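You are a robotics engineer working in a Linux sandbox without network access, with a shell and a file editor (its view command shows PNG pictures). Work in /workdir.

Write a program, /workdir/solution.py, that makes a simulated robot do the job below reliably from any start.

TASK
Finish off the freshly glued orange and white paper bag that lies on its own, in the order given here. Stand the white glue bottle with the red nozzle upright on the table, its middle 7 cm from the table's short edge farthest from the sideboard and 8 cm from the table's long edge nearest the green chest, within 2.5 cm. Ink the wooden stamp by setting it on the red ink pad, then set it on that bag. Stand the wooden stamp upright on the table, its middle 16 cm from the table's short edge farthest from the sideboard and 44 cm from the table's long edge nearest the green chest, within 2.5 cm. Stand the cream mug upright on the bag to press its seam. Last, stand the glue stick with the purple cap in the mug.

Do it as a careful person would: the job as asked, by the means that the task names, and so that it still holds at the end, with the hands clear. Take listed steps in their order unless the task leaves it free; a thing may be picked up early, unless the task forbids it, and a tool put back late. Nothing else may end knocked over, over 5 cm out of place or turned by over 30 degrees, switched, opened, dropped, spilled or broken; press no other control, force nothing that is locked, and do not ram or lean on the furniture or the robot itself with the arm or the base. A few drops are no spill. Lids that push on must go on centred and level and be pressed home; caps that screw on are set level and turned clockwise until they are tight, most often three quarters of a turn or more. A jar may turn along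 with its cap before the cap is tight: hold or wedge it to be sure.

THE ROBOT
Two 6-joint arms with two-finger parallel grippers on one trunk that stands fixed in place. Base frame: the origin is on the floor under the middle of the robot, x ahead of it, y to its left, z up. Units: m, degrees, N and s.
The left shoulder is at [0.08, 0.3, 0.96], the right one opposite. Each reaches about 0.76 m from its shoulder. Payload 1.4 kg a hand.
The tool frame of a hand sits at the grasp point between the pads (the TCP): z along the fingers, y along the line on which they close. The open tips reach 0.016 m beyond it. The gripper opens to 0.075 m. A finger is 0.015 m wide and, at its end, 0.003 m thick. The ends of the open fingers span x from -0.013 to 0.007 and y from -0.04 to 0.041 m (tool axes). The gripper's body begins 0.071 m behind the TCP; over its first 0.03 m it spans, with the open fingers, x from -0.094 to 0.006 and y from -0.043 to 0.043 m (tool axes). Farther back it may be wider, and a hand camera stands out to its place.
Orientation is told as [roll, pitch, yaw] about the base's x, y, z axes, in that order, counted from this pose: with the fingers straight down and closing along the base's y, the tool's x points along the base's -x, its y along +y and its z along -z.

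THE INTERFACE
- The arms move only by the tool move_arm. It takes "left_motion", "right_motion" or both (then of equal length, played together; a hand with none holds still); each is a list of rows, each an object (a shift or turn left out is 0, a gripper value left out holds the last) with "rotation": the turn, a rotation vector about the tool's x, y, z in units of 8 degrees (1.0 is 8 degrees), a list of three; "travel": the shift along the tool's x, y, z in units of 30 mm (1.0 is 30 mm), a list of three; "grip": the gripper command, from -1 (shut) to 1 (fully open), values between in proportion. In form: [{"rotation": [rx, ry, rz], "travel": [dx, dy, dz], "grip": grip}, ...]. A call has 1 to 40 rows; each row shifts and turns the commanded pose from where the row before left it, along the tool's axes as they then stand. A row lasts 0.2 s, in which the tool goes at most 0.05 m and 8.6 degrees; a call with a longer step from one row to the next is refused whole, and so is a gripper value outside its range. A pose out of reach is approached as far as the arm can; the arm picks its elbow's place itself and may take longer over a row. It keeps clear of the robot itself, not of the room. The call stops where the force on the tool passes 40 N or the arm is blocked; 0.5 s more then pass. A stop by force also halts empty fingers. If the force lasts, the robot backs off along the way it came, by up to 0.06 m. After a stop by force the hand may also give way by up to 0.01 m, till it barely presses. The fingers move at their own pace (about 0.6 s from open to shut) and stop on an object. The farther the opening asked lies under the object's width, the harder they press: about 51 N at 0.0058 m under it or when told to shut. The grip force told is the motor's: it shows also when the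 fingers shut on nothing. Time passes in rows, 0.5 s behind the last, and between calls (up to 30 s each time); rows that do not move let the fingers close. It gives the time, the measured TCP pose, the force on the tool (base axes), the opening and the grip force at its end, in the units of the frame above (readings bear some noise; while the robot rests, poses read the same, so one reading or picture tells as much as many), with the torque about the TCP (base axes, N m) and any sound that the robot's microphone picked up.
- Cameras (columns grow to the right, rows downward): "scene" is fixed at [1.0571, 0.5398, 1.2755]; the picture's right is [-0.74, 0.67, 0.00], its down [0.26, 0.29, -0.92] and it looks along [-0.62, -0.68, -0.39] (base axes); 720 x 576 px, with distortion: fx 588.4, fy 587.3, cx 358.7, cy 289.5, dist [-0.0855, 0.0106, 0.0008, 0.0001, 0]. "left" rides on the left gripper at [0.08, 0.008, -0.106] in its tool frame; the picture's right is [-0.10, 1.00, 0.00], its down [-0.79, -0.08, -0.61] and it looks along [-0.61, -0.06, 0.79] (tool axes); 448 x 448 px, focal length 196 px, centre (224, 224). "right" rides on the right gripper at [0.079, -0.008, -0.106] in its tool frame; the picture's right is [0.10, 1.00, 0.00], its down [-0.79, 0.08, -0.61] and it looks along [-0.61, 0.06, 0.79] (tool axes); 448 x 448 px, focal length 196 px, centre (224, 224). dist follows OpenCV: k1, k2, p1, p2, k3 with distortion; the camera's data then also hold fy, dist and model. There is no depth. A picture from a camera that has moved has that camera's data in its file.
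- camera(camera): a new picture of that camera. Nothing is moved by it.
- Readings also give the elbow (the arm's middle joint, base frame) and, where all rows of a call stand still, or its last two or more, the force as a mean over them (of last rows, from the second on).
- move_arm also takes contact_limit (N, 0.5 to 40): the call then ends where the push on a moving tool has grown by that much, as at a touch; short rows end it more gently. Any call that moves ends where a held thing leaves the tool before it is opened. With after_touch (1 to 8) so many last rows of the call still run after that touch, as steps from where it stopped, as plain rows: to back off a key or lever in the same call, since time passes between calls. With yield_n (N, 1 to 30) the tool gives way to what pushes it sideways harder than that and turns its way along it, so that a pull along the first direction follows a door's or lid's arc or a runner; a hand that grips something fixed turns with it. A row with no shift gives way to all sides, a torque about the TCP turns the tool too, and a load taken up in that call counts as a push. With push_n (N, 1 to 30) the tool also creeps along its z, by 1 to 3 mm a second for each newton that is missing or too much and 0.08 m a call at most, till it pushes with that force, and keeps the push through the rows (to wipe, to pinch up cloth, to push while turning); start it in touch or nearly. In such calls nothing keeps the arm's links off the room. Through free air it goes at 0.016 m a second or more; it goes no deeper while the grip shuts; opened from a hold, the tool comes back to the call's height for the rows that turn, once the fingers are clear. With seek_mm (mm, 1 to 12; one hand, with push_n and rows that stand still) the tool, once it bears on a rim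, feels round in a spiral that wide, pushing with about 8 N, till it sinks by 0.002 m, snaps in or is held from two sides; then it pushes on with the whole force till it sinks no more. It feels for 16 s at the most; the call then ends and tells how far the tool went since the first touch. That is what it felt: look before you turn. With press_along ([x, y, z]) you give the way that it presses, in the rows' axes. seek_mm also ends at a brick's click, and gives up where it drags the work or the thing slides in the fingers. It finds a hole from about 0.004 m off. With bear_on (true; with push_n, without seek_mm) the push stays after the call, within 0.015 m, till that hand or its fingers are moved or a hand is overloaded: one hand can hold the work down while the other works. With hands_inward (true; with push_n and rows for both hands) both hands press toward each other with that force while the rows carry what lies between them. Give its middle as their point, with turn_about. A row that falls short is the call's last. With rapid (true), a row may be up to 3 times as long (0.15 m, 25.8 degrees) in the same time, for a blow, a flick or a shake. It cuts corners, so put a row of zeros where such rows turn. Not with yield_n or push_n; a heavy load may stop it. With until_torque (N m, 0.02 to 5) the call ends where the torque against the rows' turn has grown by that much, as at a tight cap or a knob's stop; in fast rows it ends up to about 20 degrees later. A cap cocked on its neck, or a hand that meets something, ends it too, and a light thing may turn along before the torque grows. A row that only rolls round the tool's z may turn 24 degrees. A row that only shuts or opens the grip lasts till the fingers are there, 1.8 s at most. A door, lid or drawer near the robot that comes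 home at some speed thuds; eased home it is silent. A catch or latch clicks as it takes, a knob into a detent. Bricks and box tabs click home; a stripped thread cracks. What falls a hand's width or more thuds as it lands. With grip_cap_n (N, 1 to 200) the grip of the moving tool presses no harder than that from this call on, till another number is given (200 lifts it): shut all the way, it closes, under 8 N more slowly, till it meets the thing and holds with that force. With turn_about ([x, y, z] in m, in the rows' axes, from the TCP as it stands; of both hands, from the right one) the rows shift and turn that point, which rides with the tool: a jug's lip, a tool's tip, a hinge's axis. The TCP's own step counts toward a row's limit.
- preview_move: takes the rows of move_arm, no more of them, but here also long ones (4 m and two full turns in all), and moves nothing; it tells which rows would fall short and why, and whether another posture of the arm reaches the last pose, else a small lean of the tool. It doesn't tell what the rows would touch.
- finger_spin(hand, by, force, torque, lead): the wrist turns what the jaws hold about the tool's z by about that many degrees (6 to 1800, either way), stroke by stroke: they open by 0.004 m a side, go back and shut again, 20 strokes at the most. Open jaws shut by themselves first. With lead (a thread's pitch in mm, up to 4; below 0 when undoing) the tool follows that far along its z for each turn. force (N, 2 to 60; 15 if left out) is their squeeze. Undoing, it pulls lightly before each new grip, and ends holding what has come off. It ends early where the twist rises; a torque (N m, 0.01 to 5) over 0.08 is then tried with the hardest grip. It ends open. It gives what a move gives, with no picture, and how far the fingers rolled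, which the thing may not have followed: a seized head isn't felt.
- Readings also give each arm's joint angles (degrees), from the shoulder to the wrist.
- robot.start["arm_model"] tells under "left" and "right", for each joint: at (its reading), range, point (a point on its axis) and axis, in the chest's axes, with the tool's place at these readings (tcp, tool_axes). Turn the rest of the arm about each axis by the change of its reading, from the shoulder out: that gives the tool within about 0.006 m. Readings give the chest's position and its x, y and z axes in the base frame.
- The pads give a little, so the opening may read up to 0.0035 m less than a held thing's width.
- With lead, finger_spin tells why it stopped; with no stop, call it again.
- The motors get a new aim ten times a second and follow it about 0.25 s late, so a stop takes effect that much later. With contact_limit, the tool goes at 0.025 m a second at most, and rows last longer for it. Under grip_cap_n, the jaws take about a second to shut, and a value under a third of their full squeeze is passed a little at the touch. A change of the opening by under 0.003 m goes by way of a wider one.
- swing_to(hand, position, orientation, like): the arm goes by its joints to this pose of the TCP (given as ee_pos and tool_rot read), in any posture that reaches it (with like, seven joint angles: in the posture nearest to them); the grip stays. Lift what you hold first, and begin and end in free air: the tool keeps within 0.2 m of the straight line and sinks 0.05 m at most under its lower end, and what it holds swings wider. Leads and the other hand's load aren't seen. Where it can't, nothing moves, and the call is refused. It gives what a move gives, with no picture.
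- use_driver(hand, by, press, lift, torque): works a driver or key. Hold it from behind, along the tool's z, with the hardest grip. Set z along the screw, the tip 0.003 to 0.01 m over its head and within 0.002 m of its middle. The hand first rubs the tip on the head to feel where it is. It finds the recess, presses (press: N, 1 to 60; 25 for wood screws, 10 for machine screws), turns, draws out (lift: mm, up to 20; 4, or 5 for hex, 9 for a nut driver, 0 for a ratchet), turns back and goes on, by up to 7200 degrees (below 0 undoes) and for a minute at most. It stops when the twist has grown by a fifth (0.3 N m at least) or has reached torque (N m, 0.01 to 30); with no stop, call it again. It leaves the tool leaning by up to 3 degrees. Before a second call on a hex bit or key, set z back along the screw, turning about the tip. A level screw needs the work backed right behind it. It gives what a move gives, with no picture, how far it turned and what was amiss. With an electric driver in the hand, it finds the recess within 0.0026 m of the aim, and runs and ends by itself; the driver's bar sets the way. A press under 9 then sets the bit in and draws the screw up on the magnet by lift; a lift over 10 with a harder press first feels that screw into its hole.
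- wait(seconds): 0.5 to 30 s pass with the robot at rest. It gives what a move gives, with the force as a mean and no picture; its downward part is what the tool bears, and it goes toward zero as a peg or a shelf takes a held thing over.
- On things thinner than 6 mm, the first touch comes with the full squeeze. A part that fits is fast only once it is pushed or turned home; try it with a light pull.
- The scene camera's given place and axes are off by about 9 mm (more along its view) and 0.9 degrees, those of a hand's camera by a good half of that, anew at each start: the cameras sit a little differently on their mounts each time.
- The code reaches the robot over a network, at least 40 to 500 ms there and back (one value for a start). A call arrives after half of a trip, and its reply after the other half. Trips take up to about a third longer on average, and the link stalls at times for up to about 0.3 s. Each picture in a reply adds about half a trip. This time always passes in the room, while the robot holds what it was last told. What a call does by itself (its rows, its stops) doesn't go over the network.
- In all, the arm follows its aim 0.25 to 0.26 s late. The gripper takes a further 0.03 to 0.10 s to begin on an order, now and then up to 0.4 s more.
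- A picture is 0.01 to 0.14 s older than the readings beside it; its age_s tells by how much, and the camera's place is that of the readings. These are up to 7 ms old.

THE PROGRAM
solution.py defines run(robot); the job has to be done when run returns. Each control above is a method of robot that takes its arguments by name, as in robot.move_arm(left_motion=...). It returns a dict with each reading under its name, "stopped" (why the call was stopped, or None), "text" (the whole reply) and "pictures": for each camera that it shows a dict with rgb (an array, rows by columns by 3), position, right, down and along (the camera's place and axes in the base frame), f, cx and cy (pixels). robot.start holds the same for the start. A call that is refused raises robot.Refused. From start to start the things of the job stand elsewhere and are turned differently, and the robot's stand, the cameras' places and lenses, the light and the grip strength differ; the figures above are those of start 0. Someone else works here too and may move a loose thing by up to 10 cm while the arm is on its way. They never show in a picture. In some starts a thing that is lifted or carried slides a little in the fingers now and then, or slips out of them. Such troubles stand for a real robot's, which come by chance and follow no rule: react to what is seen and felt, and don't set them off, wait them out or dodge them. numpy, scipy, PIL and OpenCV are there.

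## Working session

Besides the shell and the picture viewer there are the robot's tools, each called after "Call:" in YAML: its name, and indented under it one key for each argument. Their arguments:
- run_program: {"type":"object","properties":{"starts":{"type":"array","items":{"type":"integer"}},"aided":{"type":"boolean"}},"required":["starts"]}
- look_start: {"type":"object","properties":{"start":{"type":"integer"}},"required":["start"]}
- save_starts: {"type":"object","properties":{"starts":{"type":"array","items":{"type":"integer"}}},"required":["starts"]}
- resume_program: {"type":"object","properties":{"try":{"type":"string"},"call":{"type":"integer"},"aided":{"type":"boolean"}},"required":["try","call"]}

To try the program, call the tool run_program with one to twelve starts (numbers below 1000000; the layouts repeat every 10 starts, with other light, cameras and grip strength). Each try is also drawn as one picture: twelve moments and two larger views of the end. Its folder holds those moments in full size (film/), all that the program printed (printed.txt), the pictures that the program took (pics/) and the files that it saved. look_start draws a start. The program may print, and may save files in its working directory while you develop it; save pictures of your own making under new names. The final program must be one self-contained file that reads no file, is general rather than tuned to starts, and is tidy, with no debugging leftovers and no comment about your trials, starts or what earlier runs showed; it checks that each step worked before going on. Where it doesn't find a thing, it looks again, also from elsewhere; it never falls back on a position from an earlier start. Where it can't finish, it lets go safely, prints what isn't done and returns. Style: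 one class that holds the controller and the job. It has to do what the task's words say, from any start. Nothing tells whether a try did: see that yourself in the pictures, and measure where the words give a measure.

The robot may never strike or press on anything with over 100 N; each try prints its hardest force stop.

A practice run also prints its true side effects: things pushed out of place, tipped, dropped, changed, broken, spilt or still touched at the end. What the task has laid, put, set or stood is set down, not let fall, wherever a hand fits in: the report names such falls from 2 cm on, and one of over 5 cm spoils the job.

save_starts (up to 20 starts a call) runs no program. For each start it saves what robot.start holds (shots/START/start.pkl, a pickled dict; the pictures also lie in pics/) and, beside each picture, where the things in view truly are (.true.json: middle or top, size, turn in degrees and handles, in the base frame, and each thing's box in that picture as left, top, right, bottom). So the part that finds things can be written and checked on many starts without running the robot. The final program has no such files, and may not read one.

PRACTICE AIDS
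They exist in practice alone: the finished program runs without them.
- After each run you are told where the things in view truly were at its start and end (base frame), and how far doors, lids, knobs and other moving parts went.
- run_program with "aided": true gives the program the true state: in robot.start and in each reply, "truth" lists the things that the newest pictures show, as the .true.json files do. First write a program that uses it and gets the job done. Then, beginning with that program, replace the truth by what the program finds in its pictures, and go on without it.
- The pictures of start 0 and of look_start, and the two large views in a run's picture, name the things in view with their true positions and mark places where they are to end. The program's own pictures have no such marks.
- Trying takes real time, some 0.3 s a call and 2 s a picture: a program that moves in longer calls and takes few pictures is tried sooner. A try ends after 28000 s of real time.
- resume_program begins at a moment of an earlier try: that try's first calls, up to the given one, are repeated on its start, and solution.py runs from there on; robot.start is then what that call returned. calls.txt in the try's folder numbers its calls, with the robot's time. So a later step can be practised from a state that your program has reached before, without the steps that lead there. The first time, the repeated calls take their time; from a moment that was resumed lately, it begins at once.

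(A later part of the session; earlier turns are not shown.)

```bash
cd /workdir; ls dev | head -100; wc -l dev/p*.py
```

```text
a.png
a1.png
a2.png
b.png
b1.png
b2.png
build.sh
bundle.py
c.png
ds.py
e1.py
e2.py
e3.py
e4.py
e5.py
e6.py
ed.py
elev.py
explore_tail.py
fake.py
faults.py
final_015.py
gold
kin.py
lag.py
lib.py
logtail.py
mont.py
off.py
old1
old2
old3
old4
old5
old6
p0.py
p1.py
p2.py
p3.py
p4.py
p5.py
reg.py
rep.py
sol.py
t1.py
t10.py
t11.py
t12.py
t13.py
t14.py
t15.py
t15r.py
t16.py
t17.py
t18.py
t19.py
t2.py
t20.py
t21.py
t22.py
t23.py
t24.py
t24r.py
t25.py
t26.py
t27.py
t28.py
t29.py
t3.py
t30.py
t4.py
t5.py
t6.py
t7.py
t8.py
u1.py
u10.py
u11.py
u12.py
u2.py
u3.py
u4.py
u5.py
u6.py
u7.py
u8.py
u9.py
v1.py
v2.py
v3.py
v4.py
v5.py
v6.py
w1.py
w10.py
w11.py
w12.py
w13.py
w14.py
w2.py
   139 dev/p0.py
   236 dev/p1.py
   330 dev/p2.py
   368 dev/p3.py
   249 dev/p4.py
   507 dev/p5.py
  1829 total
```

```bash
cd /workdir; mkdir -p dev/old7; cp dev/p*.py dev/logtail.py dev/faults.py dev/old7/; cat dev/p5.py
```

```text
    # ------------------------------------------------------------------ moving

    def send(self, arm, rows, **options):
        """Plays the rows; False if they were stopped or the load is gone."""
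        loaded = arm.load
        for first in range(0, len(rows), 40):
            self.reading.update(self.robot.move_arm(**{arm.hand + "_motion": rows[first:first + 40]}, **options))
            stopped = self.reading["stopped"]
            if stopped:
                arm.command = self.read_pose(arm.hand)
            if loaded:
                self.feel_load(arm, afresh=stopped)
            if stopped or arm.load is not loaded:
                return False
        return True

    def feel_load(self, arm, afresh=False):
        """Keeps the load's pose with the hand, and notes it as missing once the fingers have shut on nothing."""
        if afresh:
            self.reading.update(self.robot.wait(seconds=0.5))
        thing = arm.load
        thing.pose = self.tool(arm) @ np.linalg.inv(arm.grasp)
        if self.opening(arm) < max(0.0012, arm.hold.width - 0.02):
            self.lose_load(arm)

    @staticmethod
    def lose_load(arm):
        arm.load.held, arm.load.missing, arm.load = False, True, None

    @staticmethod
    def row(arm, command):
        step, arm.command = np.linalg.inv(arm.command) @ command, command
        return {"travel": (step[:3, 3] / 0.03).tolist(),
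                "rotation": (Rotation.from_matrix(step[:3, :3]).as_rotvec(degrees=True) / 8).tolist()}

    def steer(self, arm, commands, pace):
        """Leads the arm's aim through these poses, by up to pace a row."""
        rows, last = [], None
        legs = [self.line(start, end, pace / 3, 0.04) for start, end in zip([arm.command, *commands], commands)]
        for command in np.concatenate(legs):
            change = self.difference(command, arm.command)
            if np.linalg.norm(change[:3]) > pace or np.linalg.norm(change[3:]) > 0.13:
                rows.append(self.row(arm, last))
            last = command
        return self.send(arm, rows + [self.row(arm, last)])

    def joint_state(self, arm):
        """The joints' angles as read, how far their aim leads them, and how far friction holds them back."""
        read = self.read_pose(arm.hand)
        angles, aims = self.solve(arm, np.array([read, arm.command]))[0]
        return angles, aims - angles, self.friction(arm, read)

    @staticmethod
    def friction(arm, pose):
        return FRICTION + STRETCH_FRICTION * np.linalg.norm(pose[:2, 3] - arm.base[:2])

    def follow(self, arm, path, pace, boost=1):
        """Moves the true tool along the path, with each joint's aim ahead by what friction and the load take."""
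        angles, lead, friction = self.joint_state(arm)
        droop = lead - np.clip(lead, -friction, friction) if arm.load else 0
        aims = []
        for pose in path:
            step = self.solve(arm, self.as_read(arm, pose))[0] - angles
            short = boost * np.sign(step) * self.friction(arm, pose) + droop - lead
            lead = lead + short * (1 - np.exp(-np.abs(step) / np.where(short * step > 0, 0.004, 0.15)))
            angles = angles + step
            aims.append(np.clip(angles + lead, arm.limits[:, 0] + 0.005, arm.limits[:, 1] - 0.005))
        return self.steer(arm, self.chain(arm, np.array(aims))[2], pace)

    def move_to(self, arm, pose, tolerance, pace=0.015):
        """Moves the tool straight to pose and corrects what the soft joints leave; False if it is held up."""
        before, boost = np.zeros(3), 1
        for _ in range(6):
            shift, turn = np.split(self.difference(pose, self.tool(arm)), 2)
            distance = np.linalg.norm(shift)
            if distance < tolerance and np.linalg.norm(turn) < 12 * tolerance:
                break
            remaining, before = shift @ before / (before @ before + 1e-9), shift
            if remaining < -0.3:
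                boost *= 0.4
            lead = ((arm.command - self.read_pose(arm.hand))[:3, 3] @ shift - 0.02 * max(shift[2], 0)) / distance
            strained = lead > 0.003 + 0.036 * np.linalg.norm(pose[:2, 3] - arm.base[:2])
            if strained and remaining > 0.85 and distance > 0.008:
                return False
            if not self.follow(arm, self.line(self.tool(arm), pose), pace, boost):
                return False
        return True

    def withdraw(self, arm, shift):
        """Moves the tool straight by shift, or as much of it as the arm reaches."""
        path = self.line(self.tool(arm), self.shifted(self.tool(arm), shift))
        reachable = np.cumprod(self.solve(arm, path)[1] > 0.01) > 0
        if reachable.any():
            self.move_to(arm, path[reachable][-1], 0.009, 0.02)

    def set_jaws(self, arm, opening, **options):
        self.send(arm, [{"grip": float(np.clip(2 * opening / FULL_OPENING - 1, -1, 1))}, {}], **options)

    def travel(self, arm, pose):
        """Takes the empty hand to pose by a free path, rising first if there is none."""
        for _ in range(2):
            path = self.route(arm, self.tool(arm), pose, self.opening(arm))
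            if path is not None and self.follow(arm, path, 0.04):
                shift, turn = np.split(self.difference(arm.command, self.read_pose(arm.hand)), 2)
                if np.linalg.norm(shift) > 0.022 or np.linalg.norm(turn) > 0.06:
                    arm.command = self.read_pose(arm.hand)  # a row that falls short shifts the robot's aim untold
                return True
            self.withdraw(arm, 0.05 * UP - 0.02 * self.tool(arm)[:3, 2])
        return False

    def park(self, *arms):
        for arm in arms:
            side = np.sign(arm.base[1])
            pose = self.pose((0.26, 0.5 * side, 1.02), (0, 0, 0.7 * side)) @ self.pose(turn=(0, np.pi - 0.3, 0))
            if np.linalg.norm(self.tool(arm)[:3, 3] - pose[:3, 3]) > 0.04:
                self.travel(arm, pose)

    def other(self, arm):
        return self.arms[HANDS[1 - HANDS.index(arm.hand)]]

    # ------------------------------------------------------------------ looking

    def look_at(self, target, eye, arms):
        """A list with a picture of target from near eye, by the hand that gets there best; empty if none does."""
        options = [(*self.viewpoint(arm, np.array(target), np.array(eye)), arm) for arm in arms]
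        pose, cost, arm = min(options, key=lambda option: option[1])
        if np.isinf(cost):
            return []
        self.park(self.other(arm))
        return [self.take_view(arm.hand)] if self.travel(arm, pose) else []

    def look_around(self, point, arms=None):
        """Like look_at, for a point on the table and from some new side."""
        target = np.r_[point[:2], TABLE_TOP + 0.02]
        offset = self.random.normal(size=3) * (0.04, 0.07, 0) + (-0.06 - 0.5 * max(point[0] - 0.5, 0), 0, 0.29)
        return self.look_at(target, target + offset, arms or self.arms.values())

    def observe(self, arm):
        return [self.take_view(arm.hand), self.take_view("scene")]

    def recognise(self, thing, views, effort=0):
        """Searches the views for a missing thing, the wider the more effort; returns the likeliest pose."""
        pose, quality = self.search(thing, views, 0.17 + 0.01 * effort ** 2)
        moved = np.linalg.norm((pose - thing.pose)[:3, 3]) if quality and thing.pose is not None else 0.2
        if quality > thing.sure * (STILL_THERE if moved < 0.008 else 1 - 0.025 * effort * (moved < 0.17)):
            thing.pose, thing.missing = pose, False
        return pose

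    def find(self, thing, views=()):
        """Finds the thing in the views, or else by looking again: at the best hint and elsewhere by turns."""
        hint, looks, points = self.recognise(thing, views) if views else thing.pose, [], []
        for effort in range(9):
            if not thing.missing:
                break
            if hint is None or effort % 3 == 2:
                reachable = np.linalg.norm(GRID[..., :2], axis=-1) < 0.75
                spots = self.random.choice(GRID[self.within(thing, 0.1 + 0.03 * effort) & reachable], 6)
                points.append(max(spots, key=lambda spot: min((np.linalg.norm(spot - p) for p in points), default=0)))
            else:
                points.append(self.apply(hint, thing.middle)[0])
            looks = looks[-1:] + self.look_around(points[-1])
            hint = self.recognise(thing, looks + [self.take_view("scene")], effort)

    def missing(self):
        return [thing for thing in self.things.values() if thing.missing]

    def find_missing(self):
        for thing in self.missing():
            self.find(thing)

    def find_with_load(self, arm):
        """Looks for what is missing from a little higher up, without tilting the load."""
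        views = []
        for rise in (0, 0.04, 0.04):
            if arm.load and self.missing():
                self.withdraw(arm, rise * UP)
                views = views[::2] + self.observe(arm)
                for thing in self.missing():
                    self.recognise(thing, views)

    def survey(self):
        """Looks over all that the arms reach, calibrates on the pictures and finds the things and the table."""
        self.scenes = [self.make_view("scene", self.robot.start["pictures"]["scene"])]
        views = [self.make_view(hand, self.robot.start["pictures"][hand]) for hand in HANDS]
        for _ in range(3):
            for arm in self.uncalibrated():
                side = np.array([1, np.sign(arm.base[1]), 1])
                for target, eye in SURVEY:
                    views += self.look_at(side * (*target, TABLE_TOP), side * eye, [arm])
            self.park(*self.arms.values())
            scene = self.take_view("scene")
            self.calibrate(views)
            if not self.uncalibrated():
                break
        else:
            raise RuntimeError("I cannot match the cameras' pictures")
        views.append(scene)
        self.map_cloth(views)
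        for thing in self.things.values():
            self.find(thing, views)
            if thing.missing:
                raise RuntimeError(f"I cannot find the {thing.name}")
        bag = self.things["bag"].pose[:3, 3]
        for _ in range(5):
            self.table = self.find_table(views, bag)
            if self.table is not None:
                return self.map_clutter()
            views += self.look_around(bag + self.random.normal(size=3) * 0.12)
        raise RuntimeError("I cannot find the table's edges")

    def uncalibrated(self):
        return [arm for arm in self.arms.values() if sum(view.arm is arm for view in self.matched) < 2]

    def track(self, thing, views):
        """Notes whether a resting thing is missing from its place, which a close hand picture also corrects.

        False if the views do not show that place.
        """
        views = [view for view in views if self.shows(view, thing, thing.pose)]
        pose, quality = self.fit_resting(thing, thing.pose, views, turn=0.025)
        if quality is None:
            return False
        for shift in NEAR_MISSES if 0.75 * thing.sure < quality < 0.85 else ():
            rival, agreement = self.fit_resting(thing, self.shifted(thing.pose, shift), views, turn=0.025)
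            if (agreement or 0) > 1.1 * quality:
                pose, quality = rival, agreement
        thing.missing = quality < STILL_THERE * thing.sure or np.linalg.norm((pose - thing.pose)[:3, 3]) > 0.016
        if not thing.missing and any(view.arm and np.linalg.norm((view.pose - pose)[:3, 3]) < 0.35 for view in views):
            thing.pose = pose
        return True

    def review(self, views):
        """Tracks all resting things; False if one of them has just gone missing."""
        resting = [thing for thing in self.things.values() if not (thing.held or thing.missing)]
        for thing in resting:
            self.track(thing, views)
        return not any(thing.missing for thing in resting)

    def inspect(self):
        """Takes the hands out of the way and makes sure of where everything is."""
        self.park(*self.arms.values())
        views = [self.take_view("scene")]
        for thing in self.things.values():
            if not self.track(thing, views) and not thing.flat:
                thing.missing = True
        self.find_missing()

    def check_load(self, arm, views):
        """Measures how the thing sits between the fingers; the more it seems to have swung, the better it must fit."""
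        thing, tool, seat = arm.load, views[0].origin, np.linalg.inv(arm.grasp)
        best, quality = self.fit(thing, tool @ seat, views, FIRM_SPREAD, frame=tool)
        quality = quality or 0
        for count, (swing, slide) in enumerate(LOAD_GUESSES):
            if quality < (0.87 if count < 4 else 0.67):
                start = self.shifted(tool, -slide * UP) @ self.pose(turn=(0, swing, 0)) @ seat
                pose = self.fit(thing, start, views, LOAD_SPREAD, 0.012, tool)[0]
                pose, agreement = self.fit(thing, pose, views, LOAD_SPREAD, 0.006, tool)
                doubt = 1.02 + min(0.6 * np.linalg.norm(self.difference(pose, tool @ seat)[3:]), 0.16)
                if (agreement or 0) / doubt > quality:
                    best, quality = pose, agreement / doubt
        if quality > 0.65 * thing.sure:
            arm.grasp = np.linalg.inv(best) @ tool
        self.feel_load(arm, afresh=quality < thing.sure)

    # ------------------------------------------------------------------ picking and placing

    def still_fits(self, pick, planned):
        """Whether the thing is still about where the pick was planned for, and the way to it is still free."""
        thing, arm = pick.thing, pick.arm
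        target = thing.pose @ pick.grasp
        change, path = self.difference(target, planned), self.line(self.tool(arm), target)
        gaps = self.clearance(arm, path, pick.hold.opening, self.obstacles(thing.name), thing, thing.pose)
        return (not thing.missing and np.linalg.norm(change[:3]) < 0.012 and np.linalg.norm(change[3:]) < 0.2
                and np.isfinite(self.risk(arm, path, gaps + 0.003, 0.005)).all())

    def approach(self, pick):
        """Brings the open fingers round the thing, looking on the way; False if that fails."""
        thing, arm = pick.thing, pick.arm
        planned = thing.pose @ pick.grasp
        self.park(self.other(arm))
        self.set_jaws(arm, pick.hold.opening)
        if not self.travel(arm, self.shifted(planned, pick.shift)):
            return False
        undisturbed = self.review(self.observe(arm))
        for share, tolerance in ((0.4, 0.005), (0, 0.003)):
            target = self.shifted(thing.pose @ pick.grasp, share * pick.shift)
            if not (undisturbed and self.still_fits(pick, planned) and self.move_to(arm, target, tolerance)):
                break
            self.track(thing, [self.take_view(arm.hand)] if share else self.observe(arm))
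        else:
            if self.still_fits(pick, planned) and self.move_to(arm, thing.pose @ pick.grasp, 0.003):
                return True
        gone = (planned[:3, 3] + pick.shift - self.tool(arm)[:3, 3]) @ pick.shift / STANDOFF ** 2
        self.withdraw(arm, max(gone, 0) * pick.shift)
        return False

    def pick_up(self, pick):
        """Picks the thing up as planned; False if it has moved or did not come along."""
        thing, arm, hold = pick.thing, pick.arm, pick.hold
        if not self.approach(pick):
            return False
        self.set_jaws(arm, 0, grip_cap_n=hold.force)
        grasp = np.linalg.inv(thing.pose) @ self.tool(arm)
        centring = (np.linalg.inv(grasp) @ pick.grasp)[:3, 3] * (0, 1, 0)  # the jaws push the thing to their middle
        arm.load, arm.hold, arm.grasp, thing.held = thing, hold, grasp @ self.pose(centring), True
        if self.opening(arm) > hold.width + hold.play:
            self.lose_load(arm)
        else:
            self.feel_load(arm)
        if not arm.load:
            self.set_jaws(arm, hold.opening)
            self.withdraw(arm, pick.shift)
            return False
        self.withdraw(arm, LIFT * UP)
        if arm.load:
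            self.check_load(arm, self.observe(arm))
        if not arm.load:
            self.clear_hand(arm)
        return arm.load is not None

    def clear_hand(self, arm):
        """Takes the hand up and away from a thing that has slipped out of it."""
        self.withdraw(arm, 0.06 * UP - 0.04 * self.tool(arm)[:3, 2])
        self.set_jaws(arm, FULL_OPENING)

    def line_up(self, arm, aim, placing, height):
        """Holds the load at height over its place and looks; False if the placing no longer fits."""
        grasp, point = arm.grasp, aim().point
        if not self.move_to(arm, self.shifted(placing.pose @ grasp, height * UP), 0.005):
            return False
        views = self.observe(arm)
        self.check_load(arm, views)
        undisturbed, goal = self.review(views), aim()
        placing.pose = self.shifted(placing.pose, goal.point - point)
        return (arm.load and undisturbed and len(goal.poses) and np.linalg.norm(goal.point - point) < 0.012
                and np.linalg.norm(self.difference(arm.grasp, grasp)[3:]) < 0.15)

    def carry(self, arm, aim):
        """Brings the load to just over the goal that aim() gives; the placing, or None if it cannot."""
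        thing = arm.load
        for _ in range(5):
            goal, start = aim(), self.tool(arm)
            paths = ((placing, self.carry_route(thing, arm, arm.grasp, start, placing.pose, goal))
                     for placing in self.placings(thing, arm, arm.hold, arm.grasp, thing.pose, goal)[:8])
            placing, path = next((pair for pair in paths if pair[1] is not None), (None, None))
            if path is None:
                return None
            if self.follow(arm, path, 0.025) and all(self.line_up(arm, aim, placing, height) for height in goal.looks):
                return placing
            if arm.load:
                self.withdraw(arm, max(goal.hover + placing.pose[2, 3] - thing.pose[2, 3], 0) * UP)
            self.find_with_load(arm)
            if not arm.load:
                break
        return None

    def set_down(self, arm, placing):
        """Lowers the load until it bears on its place, lets go and takes the hand away; False if it is lost."""
        thing = arm.load
        self.move_to(arm, self.shifted(placing.pose @ arm.grasp, 0.005 * UP), 0.003, 0.01)
        fingers = self.tool(arm)[:3, 2]
        down = fingers[2] * fingers * (1, 1, 0) - UP  # slanted, since the soft wrist would skid the load forward
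        for push, aimed in enumerate(thing.pose[2, 3] - 0.006 * np.arange(6)):
            height = thing.pose[2, 3]
            if not arm.load or height - aimed > 0.005 + 1.5 * max(height - placing.pose[2, 3], 0):
                break
            self.follow(arm, [self.shifted(self.tool(arm), 0.006 * down)], 0.005, 0.5 ** push)
        if not arm.load:
            return False
        thing.held, arm.load = False, None
        thing.pose = self.shifted(placing.pose, (thing.pose - placing.pose)[:3, 3] * (1, 1, 0))
        self.set_jaws(arm, arm.hold.width + placing.release)
        self.withdraw(arm, placing.shift)
        return True

    def put_aside(self, arm):
        """Sets a load that cannot go to its goal on free cloth, or else straight down; False if it is lost."""
        thing = arm.load
        for rest, spot in itertools.product(range(len(thing.rests)), self.free_spots(thing)):
            placing = self.carry(arm, partial(self.make_goal, thing, spot, rest=rest))
            if placing or not arm.load:
                return bool(placing) and self.set_down(arm, placing)
        return self.put_straight_down(arm)

    def put_straight_down(self, arm):
        thing = arm.load
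        below = self.shifted(thing.pose, (TABLE_TOP - self.apply(thing.pose, thing.surface)[:, 2].min()) * UP)
        return self.set_down(arm, Record(pose=below, shift=STANDOFF * UP, release=0.03))

    def deliver(self, arm, aim):
        """Empties the hand and looks at the result; True if the load was set on the goal that aim() gives."""
        placing = self.carry(arm, aim)
        delivered = bool(placing) and self.set_down(arm, placing)
        if not delivered and not (arm.load and self.put_aside(arm)):
            self.clear_hand(arm)
        self.review(self.observe(arm))
        return delivered

    # ------------------------------------------------------------------ the job

    def on_the_table(self, thing, place):
        return self.make_goal(thing, self.apply(self.table, np.array([*place, 0]))[0])

    def on_the_pad(self, stamp):
        pad = self.things["ink pad"].pose
        askew = np.radians(np.arange(-50, 51, 10))
        turns = np.arctan2(pad[1, 0], pad[0, 0]) + np.r_[askew, askew + np.pi]
        return self.make_goal(stamp, pad[:3, 3], turns, 2.5 * np.r_[askew, askew] ** 2, "ink pad")

    def on_the_bag(self, thing):
        return self.make_goal(thing, self.things["bag"].pose[:3, 3], support="bag")

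    def in_the_mug(self, stick):
        floor = self.things["mug"].pose[:3, 3] + MUG_FLOOR * UP
        return self.make_goal(stick, floor, support="mug", looks=(0.112, 0.102), release=0.014)

    def list_steps(self):
        """The job's steps in their order.

        A thing has to be set within tolerance of its goal and lean of upright, and to stay within limit.
        """
        def step(text, name, tolerance, limit, aim, *details, lean=0.26):
            thing = self.things[name]
            return Record(text=text, thing=thing, tolerance=tolerance, limit=limit, lean=lean,
                          aim=partial(aim, thing, *details), done=False, tries=0)

        return [
            step("stand the glue bottle at its place", "glue bottle", 0.011, 0.017, self.on_the_table, BOTTLE_PLACE),
            step("ink the stamp", "stamp", 0.013, 0.019, self.on_the_pad),
            step("stamp the bag", "stamp", 0.027, 0.027, self.on_the_bag),
            step("stand the stamp at its place", "stamp", 0.011, 0.017, self.on_the_table, STAMP_PLACE),
            step("stand the mug on the bag", "mug", 0.012, 0.025, self.on_the_bag),
            step("stand the glue stick in the mug", "glue stick", 0.03, 0.034, self.in_the_mug, lean=0.6)]

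    def holds(self, step, distance):
        """Whether the step's thing stands within distance of its goal."""
        pose = step.thing.pose
        offset = (self.apply(pose, step.thing.key)[0] - step.aim().point)[:2]
        return pose[2, 2] > np.cos(step.lean) and np.linalg.norm(offset) < distance

    def attempt(self, step):
        """One pick and place toward the step; True if it is then seen to have set the thing on its goal."""
        needed = [self.things[name] for name in (step.thing.name, step.aim().support) if name]
        for thing in needed:
            if thing.missing:
                raise RuntimeError(f"I cannot find the {thing.name}")
        if step.aim().support == "mug" and self.holds(step, step.tolerance):
            return True
        pick, delivered = self.plan_next(step.thing, step.aim), False
        if not pick:
            for thing in needed:
                thing.missing = True  # a fresh look may show a way
        elif not self.pick_up(pick):
            self.failed_grasps.append(pick.tool)
        else:
            delivered = self.deliver(pick.arm, pick.aside or step.aim) and not pick.aside
        self.find_missing()
        return delivered and not step.thing.missing and self.holds(step, step.tolerance)

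    def revise(self, steps):
        """Takes up again each step whose result is still needed but no longer holds."""
        bottle, inking, stamping, stamp, mug, stick = steps
        for step in (bottle, stamp, mug, stick) + (inking,) * (not stamping.done):
            if step.done and not self.holds(step, step.limit):
                step.thing.missing = True  # a second look comes before anything is undone
                self.find(step.thing)
                step.done = self.holds(step, step.limit)
        stick.done = stick.done and mug.done
        for step in (bottle, stamp, mug, stick):
            step.thing.placed = step.done

    def work(self, steps):
        """Attempts the first open step until a last look finds them all done."""
        while step := next((step for step in steps if not step.done), None):
            step.tries += 1
            if step.tries > MOST_TRIES:
                raise RuntimeError(f"I cannot get the {step.thing.name} to its place")
            step.done = self.attempt(step)
            if all(step.done for step in steps):
                self.inspect()
            self.revise(steps)

    def leave(self):
        """Sets down whatever is still held and takes both hands out of the way."""
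        for arm in self.arms.values():
            if arm.load:
                self.put_straight_down(arm)
        self.park(*self.arms.values())

    def run(self):
        steps = self.list_steps()
        try:
            self.survey()
            self.work(steps)
            for thing in self.missing():
                print(f"Not checked at the end: the {thing.name}, which I no longer see.")
        except (RuntimeError, ValueError, cv2.error, self.robot.Refused) as trouble:
            print(f"Giving up: {trouble}.")
            print(f"Not done: {'; '.join(step.text for step in steps if not step.done) or 'the last check'}.")
            for arm in self.arms.values():
                arm.command = self.read_pose(arm.hand)
        self.leave()


def run(robot):
    BagFinisher(robot).run()
```

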